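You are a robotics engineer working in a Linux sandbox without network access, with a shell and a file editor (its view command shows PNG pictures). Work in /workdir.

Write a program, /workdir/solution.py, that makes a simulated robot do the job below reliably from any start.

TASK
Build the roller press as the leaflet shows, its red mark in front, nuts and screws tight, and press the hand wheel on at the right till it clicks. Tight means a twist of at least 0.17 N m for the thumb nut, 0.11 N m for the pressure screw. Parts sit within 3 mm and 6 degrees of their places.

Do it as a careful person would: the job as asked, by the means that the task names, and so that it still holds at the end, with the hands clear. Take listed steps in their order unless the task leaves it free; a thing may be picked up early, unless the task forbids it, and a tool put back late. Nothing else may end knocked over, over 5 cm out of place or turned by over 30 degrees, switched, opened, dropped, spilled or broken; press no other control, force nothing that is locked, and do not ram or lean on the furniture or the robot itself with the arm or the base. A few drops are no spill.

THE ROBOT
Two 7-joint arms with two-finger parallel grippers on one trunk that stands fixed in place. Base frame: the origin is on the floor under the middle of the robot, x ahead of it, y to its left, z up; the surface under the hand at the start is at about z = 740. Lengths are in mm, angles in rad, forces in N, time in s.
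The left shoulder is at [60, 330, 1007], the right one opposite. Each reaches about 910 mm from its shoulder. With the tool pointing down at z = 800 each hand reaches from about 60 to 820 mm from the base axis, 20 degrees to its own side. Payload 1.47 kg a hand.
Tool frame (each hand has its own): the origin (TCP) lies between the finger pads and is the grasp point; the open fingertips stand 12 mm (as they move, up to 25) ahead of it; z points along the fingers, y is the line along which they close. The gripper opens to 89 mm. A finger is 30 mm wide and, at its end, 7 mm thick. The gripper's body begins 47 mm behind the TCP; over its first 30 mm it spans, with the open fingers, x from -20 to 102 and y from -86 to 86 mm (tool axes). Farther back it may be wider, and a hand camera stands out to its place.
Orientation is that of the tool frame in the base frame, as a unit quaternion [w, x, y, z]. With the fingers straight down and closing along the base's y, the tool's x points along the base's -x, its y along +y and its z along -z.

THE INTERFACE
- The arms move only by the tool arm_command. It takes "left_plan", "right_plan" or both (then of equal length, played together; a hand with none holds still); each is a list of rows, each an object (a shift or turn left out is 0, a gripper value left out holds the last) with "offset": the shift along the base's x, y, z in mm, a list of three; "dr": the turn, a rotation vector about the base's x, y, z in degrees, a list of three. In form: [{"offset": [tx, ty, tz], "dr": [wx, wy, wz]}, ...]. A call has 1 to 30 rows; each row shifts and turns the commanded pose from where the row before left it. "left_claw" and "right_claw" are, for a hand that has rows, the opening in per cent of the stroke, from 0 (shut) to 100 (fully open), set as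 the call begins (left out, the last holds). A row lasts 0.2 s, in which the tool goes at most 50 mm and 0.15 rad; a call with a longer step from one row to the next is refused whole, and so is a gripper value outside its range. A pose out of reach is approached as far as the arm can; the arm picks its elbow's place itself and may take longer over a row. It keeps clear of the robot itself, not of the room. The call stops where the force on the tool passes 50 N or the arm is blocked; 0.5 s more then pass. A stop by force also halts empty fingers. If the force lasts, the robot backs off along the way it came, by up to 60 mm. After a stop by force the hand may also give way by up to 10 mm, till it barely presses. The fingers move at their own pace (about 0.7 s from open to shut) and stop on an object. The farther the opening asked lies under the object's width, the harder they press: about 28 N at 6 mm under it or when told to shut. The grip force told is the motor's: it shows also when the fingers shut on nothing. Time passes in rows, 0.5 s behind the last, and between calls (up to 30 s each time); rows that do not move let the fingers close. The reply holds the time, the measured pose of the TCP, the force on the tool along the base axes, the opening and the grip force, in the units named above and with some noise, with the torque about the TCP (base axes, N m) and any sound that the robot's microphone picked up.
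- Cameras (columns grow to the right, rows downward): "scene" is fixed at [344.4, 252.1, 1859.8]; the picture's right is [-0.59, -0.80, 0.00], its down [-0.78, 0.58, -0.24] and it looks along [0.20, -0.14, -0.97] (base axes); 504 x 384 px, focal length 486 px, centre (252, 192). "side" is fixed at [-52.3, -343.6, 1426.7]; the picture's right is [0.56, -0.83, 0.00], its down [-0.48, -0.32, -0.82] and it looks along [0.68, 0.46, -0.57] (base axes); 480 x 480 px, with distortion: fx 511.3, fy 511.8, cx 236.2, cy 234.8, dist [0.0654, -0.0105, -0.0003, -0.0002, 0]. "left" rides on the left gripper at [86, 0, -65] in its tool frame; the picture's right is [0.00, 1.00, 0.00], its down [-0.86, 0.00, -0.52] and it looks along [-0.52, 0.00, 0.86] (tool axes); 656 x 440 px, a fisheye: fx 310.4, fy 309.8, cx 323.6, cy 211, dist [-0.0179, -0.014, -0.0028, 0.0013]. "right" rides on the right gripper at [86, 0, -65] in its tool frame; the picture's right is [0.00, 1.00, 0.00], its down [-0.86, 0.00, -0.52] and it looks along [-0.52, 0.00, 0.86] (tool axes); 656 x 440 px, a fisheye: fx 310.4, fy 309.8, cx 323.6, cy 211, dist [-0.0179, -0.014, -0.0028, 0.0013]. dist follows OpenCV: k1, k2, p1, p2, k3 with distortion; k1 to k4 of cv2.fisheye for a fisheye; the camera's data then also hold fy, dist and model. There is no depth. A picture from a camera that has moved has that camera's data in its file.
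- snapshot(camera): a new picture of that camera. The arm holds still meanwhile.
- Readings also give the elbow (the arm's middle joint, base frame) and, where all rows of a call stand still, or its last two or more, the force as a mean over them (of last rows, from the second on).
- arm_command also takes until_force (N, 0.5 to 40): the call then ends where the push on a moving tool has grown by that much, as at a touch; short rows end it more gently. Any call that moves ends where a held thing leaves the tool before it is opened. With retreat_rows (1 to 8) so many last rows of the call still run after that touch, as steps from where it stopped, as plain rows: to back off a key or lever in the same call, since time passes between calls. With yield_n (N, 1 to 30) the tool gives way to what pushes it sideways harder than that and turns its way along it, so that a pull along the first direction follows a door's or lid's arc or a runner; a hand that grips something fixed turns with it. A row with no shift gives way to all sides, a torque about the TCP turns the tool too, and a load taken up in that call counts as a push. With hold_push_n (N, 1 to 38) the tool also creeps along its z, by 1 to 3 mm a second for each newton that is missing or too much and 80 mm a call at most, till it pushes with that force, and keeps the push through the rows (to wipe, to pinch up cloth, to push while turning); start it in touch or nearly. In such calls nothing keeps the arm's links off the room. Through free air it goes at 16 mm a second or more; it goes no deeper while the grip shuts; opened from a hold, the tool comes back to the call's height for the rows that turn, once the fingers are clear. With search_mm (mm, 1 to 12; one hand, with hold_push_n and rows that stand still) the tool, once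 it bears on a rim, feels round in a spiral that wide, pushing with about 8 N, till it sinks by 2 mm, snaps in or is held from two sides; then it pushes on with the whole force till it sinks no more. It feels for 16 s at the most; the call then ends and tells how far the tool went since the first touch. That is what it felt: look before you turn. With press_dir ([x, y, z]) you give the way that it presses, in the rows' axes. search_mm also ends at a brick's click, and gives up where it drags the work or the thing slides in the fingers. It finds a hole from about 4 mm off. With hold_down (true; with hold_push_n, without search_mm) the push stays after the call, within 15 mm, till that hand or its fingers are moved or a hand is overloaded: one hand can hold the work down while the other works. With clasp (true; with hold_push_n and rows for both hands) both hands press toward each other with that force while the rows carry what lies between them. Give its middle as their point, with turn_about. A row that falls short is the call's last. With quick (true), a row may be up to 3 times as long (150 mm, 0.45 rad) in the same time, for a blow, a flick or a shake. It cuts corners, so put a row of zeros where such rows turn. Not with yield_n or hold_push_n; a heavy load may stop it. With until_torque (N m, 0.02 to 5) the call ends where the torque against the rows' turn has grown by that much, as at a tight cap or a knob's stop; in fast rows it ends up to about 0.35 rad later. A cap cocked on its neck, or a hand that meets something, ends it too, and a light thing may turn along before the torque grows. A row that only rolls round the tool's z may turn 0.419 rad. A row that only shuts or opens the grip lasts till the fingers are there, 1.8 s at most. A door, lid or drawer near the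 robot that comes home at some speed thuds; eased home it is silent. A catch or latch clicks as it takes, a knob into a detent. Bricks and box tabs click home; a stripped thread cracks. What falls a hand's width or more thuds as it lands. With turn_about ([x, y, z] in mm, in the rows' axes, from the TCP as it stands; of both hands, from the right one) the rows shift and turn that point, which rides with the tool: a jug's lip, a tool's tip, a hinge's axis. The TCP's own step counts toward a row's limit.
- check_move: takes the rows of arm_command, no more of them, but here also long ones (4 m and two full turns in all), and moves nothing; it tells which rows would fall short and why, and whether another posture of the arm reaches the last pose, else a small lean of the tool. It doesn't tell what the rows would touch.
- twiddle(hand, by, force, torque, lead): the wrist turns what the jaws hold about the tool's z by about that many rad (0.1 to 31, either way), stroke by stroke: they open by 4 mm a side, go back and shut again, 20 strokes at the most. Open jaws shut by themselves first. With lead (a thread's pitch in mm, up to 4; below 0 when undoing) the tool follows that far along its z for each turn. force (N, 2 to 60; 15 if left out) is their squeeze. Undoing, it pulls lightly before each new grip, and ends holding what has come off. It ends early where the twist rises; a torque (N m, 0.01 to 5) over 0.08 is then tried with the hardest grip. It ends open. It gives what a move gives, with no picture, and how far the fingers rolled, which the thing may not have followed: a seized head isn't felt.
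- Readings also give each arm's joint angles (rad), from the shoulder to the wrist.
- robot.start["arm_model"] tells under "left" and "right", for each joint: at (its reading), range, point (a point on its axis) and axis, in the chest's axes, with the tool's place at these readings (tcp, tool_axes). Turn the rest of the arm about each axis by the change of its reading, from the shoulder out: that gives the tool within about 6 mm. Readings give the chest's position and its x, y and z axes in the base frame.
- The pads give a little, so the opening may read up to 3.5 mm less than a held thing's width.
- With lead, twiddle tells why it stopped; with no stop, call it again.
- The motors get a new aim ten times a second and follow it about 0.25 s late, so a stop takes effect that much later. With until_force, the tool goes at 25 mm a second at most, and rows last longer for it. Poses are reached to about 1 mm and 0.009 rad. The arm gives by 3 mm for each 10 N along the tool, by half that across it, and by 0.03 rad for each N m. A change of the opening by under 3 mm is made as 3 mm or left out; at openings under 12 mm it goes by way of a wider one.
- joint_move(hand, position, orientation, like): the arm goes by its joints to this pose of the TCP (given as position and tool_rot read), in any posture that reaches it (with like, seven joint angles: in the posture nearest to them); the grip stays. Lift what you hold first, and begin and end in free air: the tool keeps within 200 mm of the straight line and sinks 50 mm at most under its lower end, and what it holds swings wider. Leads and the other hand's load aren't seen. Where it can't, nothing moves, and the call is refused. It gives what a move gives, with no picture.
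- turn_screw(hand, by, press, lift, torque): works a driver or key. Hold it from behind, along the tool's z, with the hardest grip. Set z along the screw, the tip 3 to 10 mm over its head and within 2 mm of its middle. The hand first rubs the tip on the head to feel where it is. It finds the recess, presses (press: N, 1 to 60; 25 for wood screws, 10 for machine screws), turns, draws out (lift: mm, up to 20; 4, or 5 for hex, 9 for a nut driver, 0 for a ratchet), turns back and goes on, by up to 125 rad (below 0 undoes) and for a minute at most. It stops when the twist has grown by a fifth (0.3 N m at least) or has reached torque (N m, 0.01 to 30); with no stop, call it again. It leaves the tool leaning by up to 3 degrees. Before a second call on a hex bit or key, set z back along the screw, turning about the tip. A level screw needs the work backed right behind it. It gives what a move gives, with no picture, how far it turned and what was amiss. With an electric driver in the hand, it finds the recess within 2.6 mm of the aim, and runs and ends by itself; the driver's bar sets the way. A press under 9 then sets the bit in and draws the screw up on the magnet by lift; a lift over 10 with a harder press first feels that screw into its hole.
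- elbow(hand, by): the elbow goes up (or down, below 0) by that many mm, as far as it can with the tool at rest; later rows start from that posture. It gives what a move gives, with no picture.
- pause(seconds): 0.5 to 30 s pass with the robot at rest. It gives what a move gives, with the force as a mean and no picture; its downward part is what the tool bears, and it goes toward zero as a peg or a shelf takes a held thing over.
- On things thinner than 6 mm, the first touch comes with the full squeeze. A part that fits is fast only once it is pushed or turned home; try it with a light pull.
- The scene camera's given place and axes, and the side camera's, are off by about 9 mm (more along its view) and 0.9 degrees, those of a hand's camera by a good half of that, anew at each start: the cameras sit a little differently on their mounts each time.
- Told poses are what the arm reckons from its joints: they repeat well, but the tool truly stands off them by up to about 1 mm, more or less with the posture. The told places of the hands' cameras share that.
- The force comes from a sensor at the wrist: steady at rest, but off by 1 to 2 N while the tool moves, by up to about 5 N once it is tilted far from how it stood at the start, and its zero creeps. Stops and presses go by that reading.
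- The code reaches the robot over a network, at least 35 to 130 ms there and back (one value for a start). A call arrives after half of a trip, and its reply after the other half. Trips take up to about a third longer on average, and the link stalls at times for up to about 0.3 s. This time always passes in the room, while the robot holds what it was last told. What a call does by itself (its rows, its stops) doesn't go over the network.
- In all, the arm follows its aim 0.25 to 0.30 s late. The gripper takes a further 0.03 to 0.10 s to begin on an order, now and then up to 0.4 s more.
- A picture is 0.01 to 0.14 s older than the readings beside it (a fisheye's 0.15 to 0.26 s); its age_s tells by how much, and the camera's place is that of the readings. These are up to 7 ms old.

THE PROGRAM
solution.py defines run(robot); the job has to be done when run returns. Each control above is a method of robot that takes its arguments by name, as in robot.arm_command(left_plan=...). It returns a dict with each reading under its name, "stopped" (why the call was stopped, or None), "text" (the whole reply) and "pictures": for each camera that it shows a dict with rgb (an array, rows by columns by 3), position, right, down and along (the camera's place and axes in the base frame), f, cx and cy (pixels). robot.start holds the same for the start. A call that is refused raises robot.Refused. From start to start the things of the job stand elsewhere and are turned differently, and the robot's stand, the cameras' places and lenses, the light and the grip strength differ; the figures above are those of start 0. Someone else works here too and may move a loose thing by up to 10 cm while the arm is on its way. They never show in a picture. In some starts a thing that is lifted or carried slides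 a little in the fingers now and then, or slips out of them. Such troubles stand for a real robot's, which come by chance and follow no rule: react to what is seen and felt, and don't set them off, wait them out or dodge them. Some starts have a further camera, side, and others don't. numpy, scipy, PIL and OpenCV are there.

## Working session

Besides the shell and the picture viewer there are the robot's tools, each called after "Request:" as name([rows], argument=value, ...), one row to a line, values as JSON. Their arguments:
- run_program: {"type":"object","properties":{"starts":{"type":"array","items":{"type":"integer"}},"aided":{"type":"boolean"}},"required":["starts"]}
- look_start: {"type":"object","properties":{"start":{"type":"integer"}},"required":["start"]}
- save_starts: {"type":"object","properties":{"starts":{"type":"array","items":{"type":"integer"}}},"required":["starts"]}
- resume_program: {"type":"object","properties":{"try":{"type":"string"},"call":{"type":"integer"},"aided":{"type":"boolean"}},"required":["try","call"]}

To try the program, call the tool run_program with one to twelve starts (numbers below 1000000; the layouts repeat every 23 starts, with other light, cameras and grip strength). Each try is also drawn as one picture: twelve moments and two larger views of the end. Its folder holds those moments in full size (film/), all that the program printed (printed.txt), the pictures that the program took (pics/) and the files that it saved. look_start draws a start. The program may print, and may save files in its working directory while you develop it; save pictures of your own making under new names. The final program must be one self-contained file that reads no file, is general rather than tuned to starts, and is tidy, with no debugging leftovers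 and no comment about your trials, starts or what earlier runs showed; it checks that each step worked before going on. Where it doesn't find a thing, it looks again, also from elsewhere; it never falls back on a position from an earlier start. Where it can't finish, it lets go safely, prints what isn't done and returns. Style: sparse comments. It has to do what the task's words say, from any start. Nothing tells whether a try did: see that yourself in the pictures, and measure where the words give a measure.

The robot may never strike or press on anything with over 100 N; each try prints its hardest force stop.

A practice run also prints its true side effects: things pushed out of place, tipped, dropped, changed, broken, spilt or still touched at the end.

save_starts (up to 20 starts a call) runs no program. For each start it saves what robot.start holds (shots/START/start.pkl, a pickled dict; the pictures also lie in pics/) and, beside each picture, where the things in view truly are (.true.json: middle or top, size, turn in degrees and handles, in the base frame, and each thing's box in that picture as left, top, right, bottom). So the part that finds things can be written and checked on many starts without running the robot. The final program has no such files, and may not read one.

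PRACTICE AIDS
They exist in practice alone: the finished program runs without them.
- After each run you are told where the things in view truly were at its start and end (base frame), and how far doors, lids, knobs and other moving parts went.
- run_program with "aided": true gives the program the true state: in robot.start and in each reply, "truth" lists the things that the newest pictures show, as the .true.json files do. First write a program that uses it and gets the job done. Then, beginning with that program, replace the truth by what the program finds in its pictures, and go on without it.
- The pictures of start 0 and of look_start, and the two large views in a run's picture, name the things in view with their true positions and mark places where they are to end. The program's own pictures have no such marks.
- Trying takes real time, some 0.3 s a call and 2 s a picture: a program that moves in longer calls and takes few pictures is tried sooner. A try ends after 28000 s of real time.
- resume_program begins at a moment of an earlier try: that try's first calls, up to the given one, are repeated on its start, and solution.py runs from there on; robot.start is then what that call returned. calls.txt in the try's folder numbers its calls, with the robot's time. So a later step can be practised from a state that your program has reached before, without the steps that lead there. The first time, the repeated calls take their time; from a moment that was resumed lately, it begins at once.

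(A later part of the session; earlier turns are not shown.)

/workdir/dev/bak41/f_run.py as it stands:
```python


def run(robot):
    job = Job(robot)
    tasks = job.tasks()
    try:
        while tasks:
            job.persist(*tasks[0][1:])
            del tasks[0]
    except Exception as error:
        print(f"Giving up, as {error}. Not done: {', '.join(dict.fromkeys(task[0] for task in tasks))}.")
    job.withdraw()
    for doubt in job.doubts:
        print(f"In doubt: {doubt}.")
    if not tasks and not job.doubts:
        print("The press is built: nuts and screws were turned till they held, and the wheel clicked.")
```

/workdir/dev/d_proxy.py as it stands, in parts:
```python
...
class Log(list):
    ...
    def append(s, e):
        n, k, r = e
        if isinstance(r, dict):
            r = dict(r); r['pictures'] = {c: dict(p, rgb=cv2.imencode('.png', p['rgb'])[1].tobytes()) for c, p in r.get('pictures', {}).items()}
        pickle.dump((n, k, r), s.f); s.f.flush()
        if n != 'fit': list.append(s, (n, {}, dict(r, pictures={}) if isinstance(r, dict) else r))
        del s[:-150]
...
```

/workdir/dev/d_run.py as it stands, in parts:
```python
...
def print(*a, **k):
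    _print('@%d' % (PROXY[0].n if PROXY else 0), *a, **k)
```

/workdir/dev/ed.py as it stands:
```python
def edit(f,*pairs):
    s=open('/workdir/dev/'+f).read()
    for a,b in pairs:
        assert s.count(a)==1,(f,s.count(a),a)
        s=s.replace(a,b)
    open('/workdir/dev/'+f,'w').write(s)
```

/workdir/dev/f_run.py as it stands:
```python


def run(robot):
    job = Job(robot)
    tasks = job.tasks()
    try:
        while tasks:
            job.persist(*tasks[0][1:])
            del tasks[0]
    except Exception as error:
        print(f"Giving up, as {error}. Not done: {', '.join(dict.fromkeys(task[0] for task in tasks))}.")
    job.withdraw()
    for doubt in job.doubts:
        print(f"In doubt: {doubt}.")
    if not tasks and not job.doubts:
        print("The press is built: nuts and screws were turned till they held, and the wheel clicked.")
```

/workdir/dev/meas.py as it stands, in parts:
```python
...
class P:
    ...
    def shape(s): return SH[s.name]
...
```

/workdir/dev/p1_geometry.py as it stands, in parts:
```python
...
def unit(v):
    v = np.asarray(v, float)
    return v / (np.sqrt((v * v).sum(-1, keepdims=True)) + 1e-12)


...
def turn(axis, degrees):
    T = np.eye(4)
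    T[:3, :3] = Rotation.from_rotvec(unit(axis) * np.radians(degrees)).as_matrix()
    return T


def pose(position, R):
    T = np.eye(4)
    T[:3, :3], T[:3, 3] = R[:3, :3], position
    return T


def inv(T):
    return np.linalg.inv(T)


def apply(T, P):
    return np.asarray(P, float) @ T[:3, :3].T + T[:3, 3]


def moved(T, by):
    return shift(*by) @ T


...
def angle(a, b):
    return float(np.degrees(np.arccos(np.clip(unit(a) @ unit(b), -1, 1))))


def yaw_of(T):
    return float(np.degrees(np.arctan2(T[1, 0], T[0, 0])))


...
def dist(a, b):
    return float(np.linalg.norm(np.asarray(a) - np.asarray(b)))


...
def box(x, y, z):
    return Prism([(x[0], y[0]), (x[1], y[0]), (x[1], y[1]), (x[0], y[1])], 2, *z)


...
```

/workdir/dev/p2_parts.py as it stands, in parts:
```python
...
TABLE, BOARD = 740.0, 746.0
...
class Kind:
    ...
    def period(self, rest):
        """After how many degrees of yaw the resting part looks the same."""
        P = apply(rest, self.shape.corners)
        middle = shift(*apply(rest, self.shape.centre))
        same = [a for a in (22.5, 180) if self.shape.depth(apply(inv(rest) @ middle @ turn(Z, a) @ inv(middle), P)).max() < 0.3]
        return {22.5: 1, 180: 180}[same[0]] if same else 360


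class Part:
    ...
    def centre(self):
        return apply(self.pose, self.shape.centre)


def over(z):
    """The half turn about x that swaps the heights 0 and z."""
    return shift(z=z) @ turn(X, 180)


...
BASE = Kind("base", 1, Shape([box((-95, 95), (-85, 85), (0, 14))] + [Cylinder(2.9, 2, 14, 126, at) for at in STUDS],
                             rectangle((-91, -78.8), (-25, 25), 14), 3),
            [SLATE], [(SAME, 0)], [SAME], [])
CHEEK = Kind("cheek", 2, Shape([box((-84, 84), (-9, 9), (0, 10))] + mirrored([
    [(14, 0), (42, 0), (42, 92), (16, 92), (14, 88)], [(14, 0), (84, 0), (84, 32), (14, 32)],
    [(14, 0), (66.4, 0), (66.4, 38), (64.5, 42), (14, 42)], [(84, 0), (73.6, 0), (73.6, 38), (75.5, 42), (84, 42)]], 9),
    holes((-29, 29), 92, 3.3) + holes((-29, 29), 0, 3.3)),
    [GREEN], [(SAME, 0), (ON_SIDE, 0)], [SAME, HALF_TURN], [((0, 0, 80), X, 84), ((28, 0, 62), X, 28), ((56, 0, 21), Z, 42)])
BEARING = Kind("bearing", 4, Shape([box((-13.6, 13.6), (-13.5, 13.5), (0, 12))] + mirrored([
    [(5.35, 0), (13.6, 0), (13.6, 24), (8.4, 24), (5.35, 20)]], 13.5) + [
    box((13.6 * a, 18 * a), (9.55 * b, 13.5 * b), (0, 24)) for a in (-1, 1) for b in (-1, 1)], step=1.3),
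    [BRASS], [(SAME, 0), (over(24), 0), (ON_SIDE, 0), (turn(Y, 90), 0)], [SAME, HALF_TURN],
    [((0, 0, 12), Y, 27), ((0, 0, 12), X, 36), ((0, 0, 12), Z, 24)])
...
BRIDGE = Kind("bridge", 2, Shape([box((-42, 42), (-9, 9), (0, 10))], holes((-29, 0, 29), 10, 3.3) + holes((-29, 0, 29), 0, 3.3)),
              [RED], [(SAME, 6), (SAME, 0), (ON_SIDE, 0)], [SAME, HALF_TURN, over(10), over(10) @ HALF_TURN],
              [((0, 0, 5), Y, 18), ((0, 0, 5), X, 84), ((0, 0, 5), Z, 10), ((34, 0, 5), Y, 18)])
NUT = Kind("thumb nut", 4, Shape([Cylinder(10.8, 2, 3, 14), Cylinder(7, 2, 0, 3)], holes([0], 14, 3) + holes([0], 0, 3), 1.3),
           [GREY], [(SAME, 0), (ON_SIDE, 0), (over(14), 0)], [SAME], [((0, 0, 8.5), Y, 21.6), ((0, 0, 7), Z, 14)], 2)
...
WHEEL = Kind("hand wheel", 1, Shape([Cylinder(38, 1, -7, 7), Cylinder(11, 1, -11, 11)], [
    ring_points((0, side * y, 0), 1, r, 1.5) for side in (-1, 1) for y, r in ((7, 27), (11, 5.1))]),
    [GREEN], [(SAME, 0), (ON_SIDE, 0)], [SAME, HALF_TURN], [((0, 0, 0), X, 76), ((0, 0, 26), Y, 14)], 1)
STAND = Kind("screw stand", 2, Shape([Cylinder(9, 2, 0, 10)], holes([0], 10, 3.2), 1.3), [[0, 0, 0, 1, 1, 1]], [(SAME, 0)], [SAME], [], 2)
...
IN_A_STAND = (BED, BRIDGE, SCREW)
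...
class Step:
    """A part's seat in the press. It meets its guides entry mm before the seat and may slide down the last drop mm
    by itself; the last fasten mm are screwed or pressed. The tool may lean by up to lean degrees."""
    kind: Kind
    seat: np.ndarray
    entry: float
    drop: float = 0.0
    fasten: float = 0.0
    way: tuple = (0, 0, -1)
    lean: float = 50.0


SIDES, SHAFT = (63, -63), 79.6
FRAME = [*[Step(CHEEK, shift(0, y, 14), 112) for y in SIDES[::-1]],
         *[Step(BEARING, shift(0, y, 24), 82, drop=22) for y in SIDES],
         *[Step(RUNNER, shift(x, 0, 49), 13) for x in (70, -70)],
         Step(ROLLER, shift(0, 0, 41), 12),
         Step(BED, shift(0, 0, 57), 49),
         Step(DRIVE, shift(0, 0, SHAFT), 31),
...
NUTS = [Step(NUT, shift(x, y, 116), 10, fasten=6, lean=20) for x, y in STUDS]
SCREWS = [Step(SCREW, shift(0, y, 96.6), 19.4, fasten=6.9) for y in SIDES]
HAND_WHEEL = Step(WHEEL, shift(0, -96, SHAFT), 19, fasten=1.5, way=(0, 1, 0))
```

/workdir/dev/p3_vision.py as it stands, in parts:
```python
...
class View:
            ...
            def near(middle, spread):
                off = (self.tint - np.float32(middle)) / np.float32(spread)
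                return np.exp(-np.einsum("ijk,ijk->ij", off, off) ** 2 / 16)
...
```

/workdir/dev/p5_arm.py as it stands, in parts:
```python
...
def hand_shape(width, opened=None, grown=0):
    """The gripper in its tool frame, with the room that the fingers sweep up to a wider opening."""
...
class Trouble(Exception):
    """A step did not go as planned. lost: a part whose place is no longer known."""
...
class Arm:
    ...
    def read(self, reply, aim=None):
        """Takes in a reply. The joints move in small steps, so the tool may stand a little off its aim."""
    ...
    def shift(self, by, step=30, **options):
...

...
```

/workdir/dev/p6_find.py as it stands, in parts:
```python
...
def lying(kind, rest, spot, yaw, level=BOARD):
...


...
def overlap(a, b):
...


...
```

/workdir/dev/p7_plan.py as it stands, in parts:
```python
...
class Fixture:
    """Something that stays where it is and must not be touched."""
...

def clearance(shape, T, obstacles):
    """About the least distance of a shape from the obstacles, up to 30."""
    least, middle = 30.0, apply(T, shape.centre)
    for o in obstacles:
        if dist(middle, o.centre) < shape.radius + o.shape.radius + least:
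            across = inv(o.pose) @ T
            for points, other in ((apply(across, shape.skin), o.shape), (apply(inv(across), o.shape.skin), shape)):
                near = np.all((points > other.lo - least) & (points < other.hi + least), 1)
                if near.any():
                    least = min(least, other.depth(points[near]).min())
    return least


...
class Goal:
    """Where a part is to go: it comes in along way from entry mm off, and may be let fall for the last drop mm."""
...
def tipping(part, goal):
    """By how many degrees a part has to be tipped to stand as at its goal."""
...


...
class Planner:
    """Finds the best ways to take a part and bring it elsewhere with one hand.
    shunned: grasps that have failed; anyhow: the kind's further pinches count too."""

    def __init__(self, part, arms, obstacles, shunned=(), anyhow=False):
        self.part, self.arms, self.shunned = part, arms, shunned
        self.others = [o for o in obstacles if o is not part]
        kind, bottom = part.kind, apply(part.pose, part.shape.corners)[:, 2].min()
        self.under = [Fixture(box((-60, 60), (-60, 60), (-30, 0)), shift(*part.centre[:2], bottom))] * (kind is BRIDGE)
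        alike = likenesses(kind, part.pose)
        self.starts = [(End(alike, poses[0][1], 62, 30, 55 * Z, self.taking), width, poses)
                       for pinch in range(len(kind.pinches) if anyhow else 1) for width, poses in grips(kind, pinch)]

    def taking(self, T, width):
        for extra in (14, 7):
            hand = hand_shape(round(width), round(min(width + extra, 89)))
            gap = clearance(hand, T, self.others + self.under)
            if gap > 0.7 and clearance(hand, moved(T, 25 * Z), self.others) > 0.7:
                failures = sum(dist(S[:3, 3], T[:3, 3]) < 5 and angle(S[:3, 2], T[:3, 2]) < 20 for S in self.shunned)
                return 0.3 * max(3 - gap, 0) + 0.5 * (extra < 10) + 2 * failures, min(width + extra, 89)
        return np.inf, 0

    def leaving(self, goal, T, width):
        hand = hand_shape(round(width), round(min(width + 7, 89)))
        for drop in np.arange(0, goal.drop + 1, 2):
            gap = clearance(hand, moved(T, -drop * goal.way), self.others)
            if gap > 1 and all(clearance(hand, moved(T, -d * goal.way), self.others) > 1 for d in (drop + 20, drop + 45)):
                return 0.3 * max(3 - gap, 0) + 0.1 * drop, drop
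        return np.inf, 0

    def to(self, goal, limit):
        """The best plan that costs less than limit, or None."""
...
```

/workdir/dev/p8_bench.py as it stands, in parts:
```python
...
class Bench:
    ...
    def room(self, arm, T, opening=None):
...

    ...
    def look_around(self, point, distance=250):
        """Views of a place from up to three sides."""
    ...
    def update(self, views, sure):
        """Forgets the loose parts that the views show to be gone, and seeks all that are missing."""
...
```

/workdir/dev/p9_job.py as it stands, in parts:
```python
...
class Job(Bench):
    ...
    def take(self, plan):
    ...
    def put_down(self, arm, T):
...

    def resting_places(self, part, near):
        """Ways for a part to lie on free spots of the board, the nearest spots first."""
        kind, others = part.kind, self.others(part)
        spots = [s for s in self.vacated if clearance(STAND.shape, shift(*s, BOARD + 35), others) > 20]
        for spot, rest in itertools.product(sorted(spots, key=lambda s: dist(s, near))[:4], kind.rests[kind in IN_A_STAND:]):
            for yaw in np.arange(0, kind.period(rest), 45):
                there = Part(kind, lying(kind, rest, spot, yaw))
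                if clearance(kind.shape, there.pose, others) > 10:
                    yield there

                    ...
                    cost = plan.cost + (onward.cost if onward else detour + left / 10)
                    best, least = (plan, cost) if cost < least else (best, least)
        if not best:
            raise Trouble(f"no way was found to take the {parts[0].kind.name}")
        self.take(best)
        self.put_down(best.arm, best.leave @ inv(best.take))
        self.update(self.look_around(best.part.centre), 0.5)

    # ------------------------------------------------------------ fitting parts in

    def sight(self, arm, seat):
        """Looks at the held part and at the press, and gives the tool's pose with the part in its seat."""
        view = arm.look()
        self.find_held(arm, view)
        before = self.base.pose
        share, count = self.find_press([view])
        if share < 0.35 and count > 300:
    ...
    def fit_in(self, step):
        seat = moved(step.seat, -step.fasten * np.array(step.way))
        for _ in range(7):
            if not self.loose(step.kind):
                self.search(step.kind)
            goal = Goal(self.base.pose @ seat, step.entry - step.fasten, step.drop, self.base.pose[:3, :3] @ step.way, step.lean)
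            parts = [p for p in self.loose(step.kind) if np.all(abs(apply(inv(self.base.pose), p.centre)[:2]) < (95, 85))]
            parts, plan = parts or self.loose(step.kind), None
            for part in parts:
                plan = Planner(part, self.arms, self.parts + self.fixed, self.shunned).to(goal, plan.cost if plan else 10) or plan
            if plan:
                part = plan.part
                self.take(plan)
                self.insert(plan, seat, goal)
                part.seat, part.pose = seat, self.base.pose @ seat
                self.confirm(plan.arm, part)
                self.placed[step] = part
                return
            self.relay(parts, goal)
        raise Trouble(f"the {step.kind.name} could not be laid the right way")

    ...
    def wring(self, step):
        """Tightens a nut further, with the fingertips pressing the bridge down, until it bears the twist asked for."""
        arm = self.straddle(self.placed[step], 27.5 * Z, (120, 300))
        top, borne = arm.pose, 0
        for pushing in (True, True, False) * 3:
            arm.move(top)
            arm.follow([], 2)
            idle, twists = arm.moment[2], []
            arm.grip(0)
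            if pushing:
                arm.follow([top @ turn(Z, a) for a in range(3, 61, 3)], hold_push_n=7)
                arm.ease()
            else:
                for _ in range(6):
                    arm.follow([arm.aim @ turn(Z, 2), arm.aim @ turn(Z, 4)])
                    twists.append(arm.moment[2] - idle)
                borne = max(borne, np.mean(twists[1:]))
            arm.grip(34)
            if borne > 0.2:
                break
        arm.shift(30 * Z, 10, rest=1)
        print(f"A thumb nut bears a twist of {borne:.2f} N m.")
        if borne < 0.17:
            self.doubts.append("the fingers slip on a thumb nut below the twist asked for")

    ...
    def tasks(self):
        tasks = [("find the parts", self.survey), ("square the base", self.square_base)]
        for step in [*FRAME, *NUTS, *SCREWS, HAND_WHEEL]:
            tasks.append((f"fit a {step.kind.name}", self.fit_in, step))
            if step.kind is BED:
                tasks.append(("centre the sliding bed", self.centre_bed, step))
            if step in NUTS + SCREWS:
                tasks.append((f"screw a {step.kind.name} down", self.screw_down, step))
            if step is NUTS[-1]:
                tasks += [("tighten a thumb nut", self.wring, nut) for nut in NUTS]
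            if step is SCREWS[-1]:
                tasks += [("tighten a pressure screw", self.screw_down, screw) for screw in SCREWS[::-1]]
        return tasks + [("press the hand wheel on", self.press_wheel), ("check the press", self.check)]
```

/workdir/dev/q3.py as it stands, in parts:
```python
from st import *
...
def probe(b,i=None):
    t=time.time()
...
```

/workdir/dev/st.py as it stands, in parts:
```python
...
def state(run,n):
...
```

```bash
cd /workdir/dev; export OMP_NUM_THREADS=1; python - <<'E'
from ed import edit
edit('p7_plan.py',
("""    shunned: grasps that have failed; anyhow: the kind's further pinches count too.\"\"\"

    def __init__(self, part, arms, obstacles, shunned=(), anyhow=False):
        self.part, self.arms, self.shunned = part, arms, shunned
        self.others = [o for o in obstacles if o is not part]
        kind, bottom = part.kind, apply(part.pose, part.shape.corners)[:, 2].min()
        self.under = [Fixture(box((-60, 60), (-60, 60), (-30, 0)), shift(*part.centre[:2], bottom))] * (kind is BRIDGE)
""","""    shunned: grasps that have failed; anyhow: the kind's further pinches count too, and the fingers may brush loose parts.\"\"\"

    def __init__(self, part, arms, obstacles, shunned=(), anyhow=False):
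        self.part, self.arms, self.shunned = part, arms, shunned
        self.others, self.margins = [o for o in obstacles if o is not part], (14, 7, 4) if anyhow else (14, 7)
        kind, bottom = part.kind, apply(part.pose, part.shape.corners)[:, 2].min()
        self.yielding = [o for o in self.others if anyhow and isinstance(o, Part) and o.loose]
        self.firm = [o for o in self.others if o not in self.yielding]
        if kind is BRIDGE:
            self.firm.append(Fixture(box((-60, 60), (-60, 60), (-30, 0)), shift(*part.centre[:2], bottom)))
"""),
("""        for extra in (14, 7):
            hand = hand_shape(round(width), round(min(width + extra, 89)))
            gap = clearance(hand, T, self.others + self.under)
            if gap > 0.7 and clearance(hand, moved(T, 25 * Z), self.others) > 0.7:
                failures = sum(dist(S[:3, 3], T[:3, 3]) < 5 and angle(S[:3, 2], T[:3, 2]) < 20 for S in self.shunned)
                return 0.3 * max(3 - gap, 0) + 0.5 * (extra < 10) + 2 * failures, min(width + extra, 89)
        return np.inf, 0
""","""        def room(hand, P):
            return min(clearance(hand, P, self.firm, 3), clearance(hand, P, self.yielding, 3) + 3)

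        for i, margin in enumerate(self.margins):
            hand = hand_shape(round(width), round(min(width + margin, 89)))
            gap = room(hand, T)
            if gap > 0.7 and room(hand, moved(T, 25 * Z)) > 0.7:
                failures = sum(dist(S[:3, 3], T[:3, 3]) < 5 and angle(S[:3, 2], T[:3, 2]) < 20 for S in self.shunned)
                return 0.3 * (3 - gap) + 0.5 * i + 2 * failures, min(width + margin, 89)
        return np.inf, 0
"""),
("""            gap = clearance(hand, moved(T, -drop * goal.way), self.others)
            if gap > 1 and all(clearance(hand, moved(T, -d * goal.way), self.others) > 1 for d in (drop + 20, drop + 45)):
                return 0.3 * max(3 - gap, 0) + 0.1 * drop, drop
""","""            gap = clearance(hand, moved(T, -drop * goal.way), self.others, 3)
            if gap > 1 and all(clearance(hand, moved(T, -d * goal.way), self.others, 3) > 1 for d in (drop + 20, drop + 45)):
                return 0.3 * (3 - gap) + 0.1 * drop, drop
"""),
("""def clearance(shape, T, obstacles):
    \"\"\"About the least distance of a shape from the obstacles, up to 30.\"\"\"
    least, middle = 30.0, apply(T, shape.centre)
    for o in obstacles:
        if dist(middle, o.centre) < shape.radius + o.shape.radius + least:
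""","""def clearance(shape, T, obstacles, least=30.0):
    \"\"\"About the least distance of a shape from the obstacles, up to least.\"\"\"
    back = inv(T)
    for o in obstacles:
        centre = apply(back, o.centre)
        if dist(centre, np.clip(centre, shape.lo, shape.hi)) < o.shape.radius + least:
"""))
edit('p2_parts.py',("""        return apply(self.pose, self.shape.centre)

""","""        return apply(self.pose, self.shape.centre)

    @property
    def loose(self):
        return self.seat is None and self.kind not in (BASE, STAND)

"""),
("""HAND_WHEEL = Step(WHEEL, shift(0, -96, SHAFT), 19, fasten=1.5, way=(0, 1, 0))
""","""HAND_WHEEL = Step(WHEEL, shift(0, -96, SHAFT), 19, fasten=1.5, way=(0, 1, 0))
STEPS = [*FRAME, *NUTS, *SCREWS, HAND_WHEEL]
"""),
("""    lean: float = 50.0

""","""    lean: float = 50.0

    @property
    def unfastened(self):
        return moved(self.seat, -self.fasten * np.array(self.way))

"""))
s=open('p9_job.py').read()
a=s.index('    def resting_places(');b=s.index('    # ------------------------------------------------------------ fitting parts in')
s=s[:a]+'''    def goal_of(self, step):
        return Goal(self.base.pose @ step.unfastened, step.entry - step.fasten, step.drop, self.base.pose[:3, :3] @ step.way, step.lean)

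    def resting_places(self, part, near, shy_of=()):
        """Ways for a part to lie on free spots of the board, the nearest spots first."""
        kind, others = part.kind, self.others(part)
        spots = [s for s in self.vacated if clearance(STAND.shape, shift(*s, BOARD + 35), others) > 20]
        for spot, rest in itertools.product(sorted(spots, key=lambda s: dist(s, near))[:4], kind.rests[kind in IN_A_STAND:]):
            for yaw in np.arange(0, kind.period(rest), 45):
                there = Part(kind, lying(kind, rest, spot, yaw))
                if clearance(kind.shape, there.pose, others) > 10 and clearance(kind.shape, there.pose, shy_of) > 29:
                    yield there

    def plan_relay(self, parts, goal, shy_of=()):
        """How to put one of the parts down anew: so that it can be taken to its goal, or tipped nearer to that, or just elsewhere."""
        best, least = None, np.inf
        for anyhow, part in itertools.product((False, True), parts):
            if anyhow and least < 40:
                break
            planner = Planner(part, self.arms, self.parts + self.fixed, self.shunned, anyhow)
            for there in self.resting_places(part, (part.centre + goal.pose[:3, 3])[:2] / 2, shy_of):
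                plan = least > 6 and planner.to(Goal(there.pose, drop=14), min(16, least))
                if plan:
                    onward = Planner(there, self.arms, planner.others).to(goal, min(10, least - plan.cost))
                    left = tipping(there, goal)
                    detour = 20 if left < tipping(part, goal) - 30 else 50 if dist(there.centre, part.centre) > 30 else np.inf
                    cost = plan.cost + (onward.cost if onward else detour + left / 10)
                    best, least = (plan, cost) if cost < least else (best, least)
        return best

    def relay(self, parts, goal):
        """Puts one of the parts down anew, or else moves a loose part that is in their way."""
        plan = self.plan_relay(parts, goal)
        gaps = {p: clearance(p.shape, p.pose, parts, 60) for p in self.others(*parts) if p.loose}
        for other in sorted(gaps, key=gaps.get):
            if not plan and gaps[other] < 60:
                step = [s for s in STEPS if s.kind is other.kind][-1]
                plan = self.plan_relay([other], self.goal_of(step), parts)
        if not plan:
            raise Trouble(f"no way was found to take the {parts[0].kind.name}")
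        self.take(plan)
        self.put_down(plan.arm, plan.leave @ inv(plan.take))
        self.update(self.look_around(plan.part.centre), 0.5)

'''+s[b:]
open('p9_job.py','w').write(s)
edit('p9_job.py',
("""        seat = moved(step.seat, -step.fasten * np.array(step.way))
        for _ in range(7):""","""        seat = step.unfastened
        for _ in range(7):"""),
("""            goal = Goal(self.base.pose @ seat, step.entry - step.fasten, step.drop, self.base.pose[:3, :3] @ step.way, step.lean)
""","""            goal = self.goal_of(step)
"""),
("for step in [*FRAME, *NUTS, *SCREWS, HAND_WHEEL]:","for step in STEPS:"),
("borne = max(borne, np.mean(twists[1:]))","borne = max(borne, np.mean(sorted(twists)[-2:]))"),
("if borne > 0.2:","if borne > 0.23:"))
E
cat > q9.py <<'E'
from q3 import *
import contextlib as cl
# Monte Carlo of drops along the carrying way, sliding till they touch
runs=['039_start8','039_start12','039_start17','039_start19','039_start5','039_start9'];idx={}
for run in runs:
    for f in glob.glob(f'../runs/{run}/state_*.pkl'):
        n=int(f.split('_')[-1][:-4]);b=state(run,n);T=b.tasks()
        if hasattr(b,'done') and b.done<len(T) and T[b.done][0].startswith('fit a') and b.loose(T[b.done][2].kind) and (run,b.done) not in idx or hasattr(b,'done') and idx.get((run,b.done),0)>n: idx[run,b.done]=n
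keys=sorted(idx)
def case(seed):
    rng=np.random.default_rng(seed);run,i=keys[rng.integers(len(keys))];b=state(run,idx[run,i]);kind=b.tasks()[i][2].kind
    P=b.loose(kind);p=P[rng.integers(len(P))];home=p.centre[:2]
    if kind in (CHEEK,BEARING,NUT): b.vacated.append(home)
    obst=b.others(p)+[f for f in b.fixed[3:]]
    def free(T): 
        q=Part(kind,T);return clearance(kind.shape,moved(T,Z),obst)>0.3 and not any(overlap(q,o) for o in b.others(p))
    for _ in range(999):
        ri=rng.integers(kind in IN_A_STAND,len(kind.rests));spot=home+rng.uniform(0,.7)*(b.base.centre[:2]-home)+rng.normal(0,22,2)
        yaw=rng.uniform(0,360)
        if kind.shape.radius>40 and rng.random()<.7: yaw=yaw_of(p.pose)+rng.normal(0,12) if ri==0 or kind is CHEEK else yaw
        T=lying(kind,kind.rests[ri],spot,yaw)
        if free(T): break
    else: return
    rolls=kind.round_axis is not None and abs(T[2,kind.round_axis])<.5
    d=unit(np.cross(T[:3,kind.round_axis],Z))*rng.choice([-1,1]) if rolls else apply(turn(Z,rng.uniform(0,360)),X)
    for _ in range(int(rng.uniform(0,160 if rolls else 30))):
        if not free(moved(T,d)) or not np.all(abs(apply(inv(b.board),apply(T,kind.shape.centre))[:2])<b.half-15): break
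        T=moved(T,d)
    p.pose=T
    loose=b.loose;b.loose=lambda k:[q for q in loose(k) if k is not kind or q is p]
    return run,i,b,p,ri
if __name__=='__main__':
  for seed in range(int(sys.argv[1]),int(sys.argv[2])):
    c=case(seed)
    if not c: continue
    run,i,b,p,ri=c;loc=p.centre.round();near=min(b.others(p),key=lambda o:clearance(p.shape,p.pose,[o]));g=clearance(p.shape,p.pose,[near]);f=io.StringIO()
    with cl.redirect_stdout(f): r=probe(b)
    L=f.getvalue().strip().split('\n')
    print(seed,'OK  ' if r else 'FAIL',run[4:],i,p.kind.name,'rest',ri,loc,'%.0f from'%g,near.kind.name,[l.split()[1]+'/'+l.split()[3] for l in L if 'plan' in l],L[-1][-6:],flush=True)
E
(timeout 300 python q7.py; timeout 200 python q3.py 039_start6:224 039_start0:97) | cut -c1-200 > o1.txt 2>&1 &
timeout 560 python q9.py 0 60 > o2.txt 2>&1; cat o1.txt | grep -v "^\[" ; cat o2.txt
```

```text
  plan 1.2 right 27 at [ 694. -189.  777.] z [-0.05  0.22 -0.97] ->  [491.  -1. 756.] [-0.04  0.97  0.26] z [-0. -0. -1.] relay 9 s
  plan 4.2 right 27 at [491. -28. 778.] z [ 0.    0.71 -0.71] ->  [607. 169. 876.] [-0.  0.  1.] z [ 0.    0.5  -0.87] direct 10 s
  plan 1.2 right 27 at [ 694. -189.  777.] z [-0.05  0.22 -0.97] ->  [491.  -1. 756.] [-0.04  0.97  0.26] z [-0. -0. -1.] relay 8 s
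  plan 4.2 right 27 at [491. -28. 778.] z [ 0.    0.71 -0.71] ->  [607. 169. 876.] [-0.  0.  1.] z [ 0.    0.5  -0.87] direct 9 s
  plan 1.2 right 27 at [ 694. -189.  777.] z [-0.05  0.22 -0.97] ->  [491.  -1. 756.] [-0.04  0.97  0.26] z [-0. -0. -1.] relay 8 s
  plan 4.2 right 27 at [491. -28. 778.] z [ 0.    0.71 -0.71] ->  [607. 169. 876.] [-0.  0.  1.] z [ 0.    0.5  -0.87] direct 9 s
039_start6:224 fit a runner
  plan 9.0 left 32 at [673. -66. 786.] z [-0.19 -0.71 -0.68] ->  [660. 326. 762.] [0.26 0.   0.97] z [ 0.71 -0.   -0.71] relay 54 s
  plan 0.4 right 16 at [644. -72. 775.] z [-0. -0. -1.] ->  [535. 131. 795.] [-0. -0.  1.] z [-0. -0. -1.] direct 55 s
039_start0:97 fit a cheek
   no way was found to take the cheek 7 s
0 OK   start9 2 cheek rest 0 [653. 200. 792.] 0 from cheek ['1.5/84'] ct 1 s
1 OK   start19 20 thumb nut rest 2 [546.  27. 753.] 30 from base ['9.0/21.6', '9.7/21.6', '0.5/21.6'] t 31 s
2 OK   start8 30 pressure screw rest 1 [ 546. -139.  756.] 30 from base ['4.2/27'] ct 1 s
3 OK   start8 20 thumb nut rest 0 [538.  96. 753.] 30 from base ['0.3/21.6'] ct 0 s
4 OK   start8 7 runner rest 0 [640.  64. 754.] 1 from bed roller ['2.4/32', '0.4/16'] t 53 s
5 OK   start5 34 hand wheel rest 1 [ 678. -109.  757.] 30 from base ['6.5/76'] ct 3 s
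6 OK   start19 15 bridge rest 2 [ 609. -129.  755.] 2 from pressure screw ['13.3/84', '1.2/18'] t 10 s
7 OK   start9 14 bridge rest 2 [ 622. -122.  755.] 30 from base ['11.7/84', '1.2/18'] ct 9 s
8 OK   start8 6 runner rest 0 [516.  73. 754.] 1 from thumb nut ['2.3/16'] ct 3 s
9 OK   start19 12 bearing rest 3 [644. 342. 764.] 30 from base ['8.5/27'] ct 2 s
10 OK   start8 14 bridge rest 1 [615.  72. 751.] 26 from base ['1.2/18'] ct 0 s
11 OK   start12 20 thumb nut rest 2 [540.  -2. 753.] 30 from base ['9.0/21.6', '10.7/21.6', '0.3/21.6'] t 37 s
12 OK   start5 15 bridge rest 2 [ 637. -297.  755.] 30 from base ['11.3/84', '1.2/18'] ct 7 s
13 OK   start9 7 runner rest 0 [660. -96. 754.] 1 from bed roller ['5.3/16'] ct 5 s
14 OK   start12 28 pressure screw rest 2 [485. -68. 773.] 30 from base ['10.3/27', '4.1/27'] t 18 s
15 OK   start9 12 bearing rest 3 [596. 202. 764.] 8 from base ['10.8/27', '2.5/27'] t 48 s
16 OK   start5 5 bearing rest 3 [614. 212. 764.] 30 from base ['0.2/27', '7.8/27'] t 33 s
17 OK   start8 9 sliding bed rest 1 [652. 508. 757.] 30 from base ['0.0/12'] ct 1 s
18 OK   start9 7 runner rest 0 [ 557. -112.  754.] 12 from thumb nut ['0.9/16'] ct 0 s
19 OK   start5 12 bearing rest 1 [538. 264. 758.] 30 from base ['2.5/27'] ct 3 s
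20 OK   start9 7 runner rest 0 [ 599. -129.  754.] 30 from base ['0.4/16'] ct 0 s
21 OK   start17 20 thumb nut rest 2 [524. -26. 753.] 9 from base ['9.0/21.6', '0.3/21.6', '7.7/21.6', '0.3/21.6'] t 68 s
22 OK   start8 14 bridge rest 1 [586.  53. 751.] 30 from base ['1.2/18'] ct 0 s
23 OK   start12 6 runner rest 0 [525. -20. 754.] 1 from thumb nut ['1.0/16'] ct 0 s
24 OK   start19 7 runner rest 0 [632.  15. 754.] 6 from base ['0.4/16'] ct 0 s
25 OK   start19 34 hand wheel rest 0 [ 770. -260.  784.] 30 from base ['0.8/76'] ct 0 s
26 OK   start9 3 cheek rest 0 [708. 246. 792.] 30 from base ['0.6/84'] ct 0 s
27 OK   start12 2 cheek rest 0 [628. 289. 792.] 1 from cheek ['0.7/84'] ct 0 s
28 OK   start5 30 pressure screw rest 2 [584. -71. 773.] 25 from base ['10.6/27', '4.2/27'] t 23 s
29 OK   start9 13 bearing rest 0 [564. 261. 758.] 30 from base ['7.7/27', '8.2/27'] t 35 s
30 OK   start12 15 bridge rest 1 [ 579. -146.  751.] 30 from base ['1.3/18'] ct 0 s
31 OK   start5 6 runner rest 0 [ 671. -175.  754.] 1 from bed roller ['4.7/6', '0.8/16'] t 35 s
32 OK   start9 5 bearing rest 3 [580. 269. 764.] 30 from base ['0.2/27', '7.8/27'] t 35 s
33 OK   start9 5 bearing rest 2 [581. 196. 760.] 7 from base ['10.5/36', '3.2/27'] t 51 s
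34 OK   start12 9 sliding bed rest 1 [689. 283. 757.] 0 from base ['0.0/12'] ct 0 s
35 OK   start12 15 bridge rest 1 [ 602. -111.  751.] 30 from base ['1.3/18'] ct 0 s
36 OK   start19 7 runner rest 0 [582. -30. 754.] 0 from thumb nut ['2.3/16'] ct 2 s
37 OK   start12 30 pressure screw rest 2 [488. -59. 773.] 30 from base ['10.6/27', '4.3/27'] t 14 s
38 OK   start17 12 bearing rest 1 [575. 211. 758.] 24 from base ['5.2/27'] ct 1 s
39 OK   start9 20 thumb nut rest 0 [514. -41. 753.] 30 from base ['0.3/21.6'] ct 0 s
40 OK   start5 8 bed roller rest 0 [ 733. -119.  762.] 1 from drive roller ['2.7/32'] ct 1 s
41 OK   start5 30 pressure screw rest 2 [585. -88. 773.] 30 from base ['10.6/27', '4.2/27'] t 10 s
42 OK   start12 13 bearing rest 3 [566. 390. 764.] 30 from base ['8.9/27'] ct 1 s
43 OK   start19 34 hand wheel rest 1 [ 766. -225.  757.] 30 from base ['6.5/76'] ct 0 s
44 OK   start5 30 pressure screw rest 1 [ 557. -236.  756.] 30 from base ['4.3/27'] ct 0 s
```

```bash
cd /workdir/dev && python final.py && wc -l ../solution.py && ls ../runs | tail -5
```

```text
unused ['_', 'run']
undefined []
1967 lines; longest 143
1967 ../solution.py
041_start1019
041_start1020
041_start1021
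041_start1022
042_start14
```

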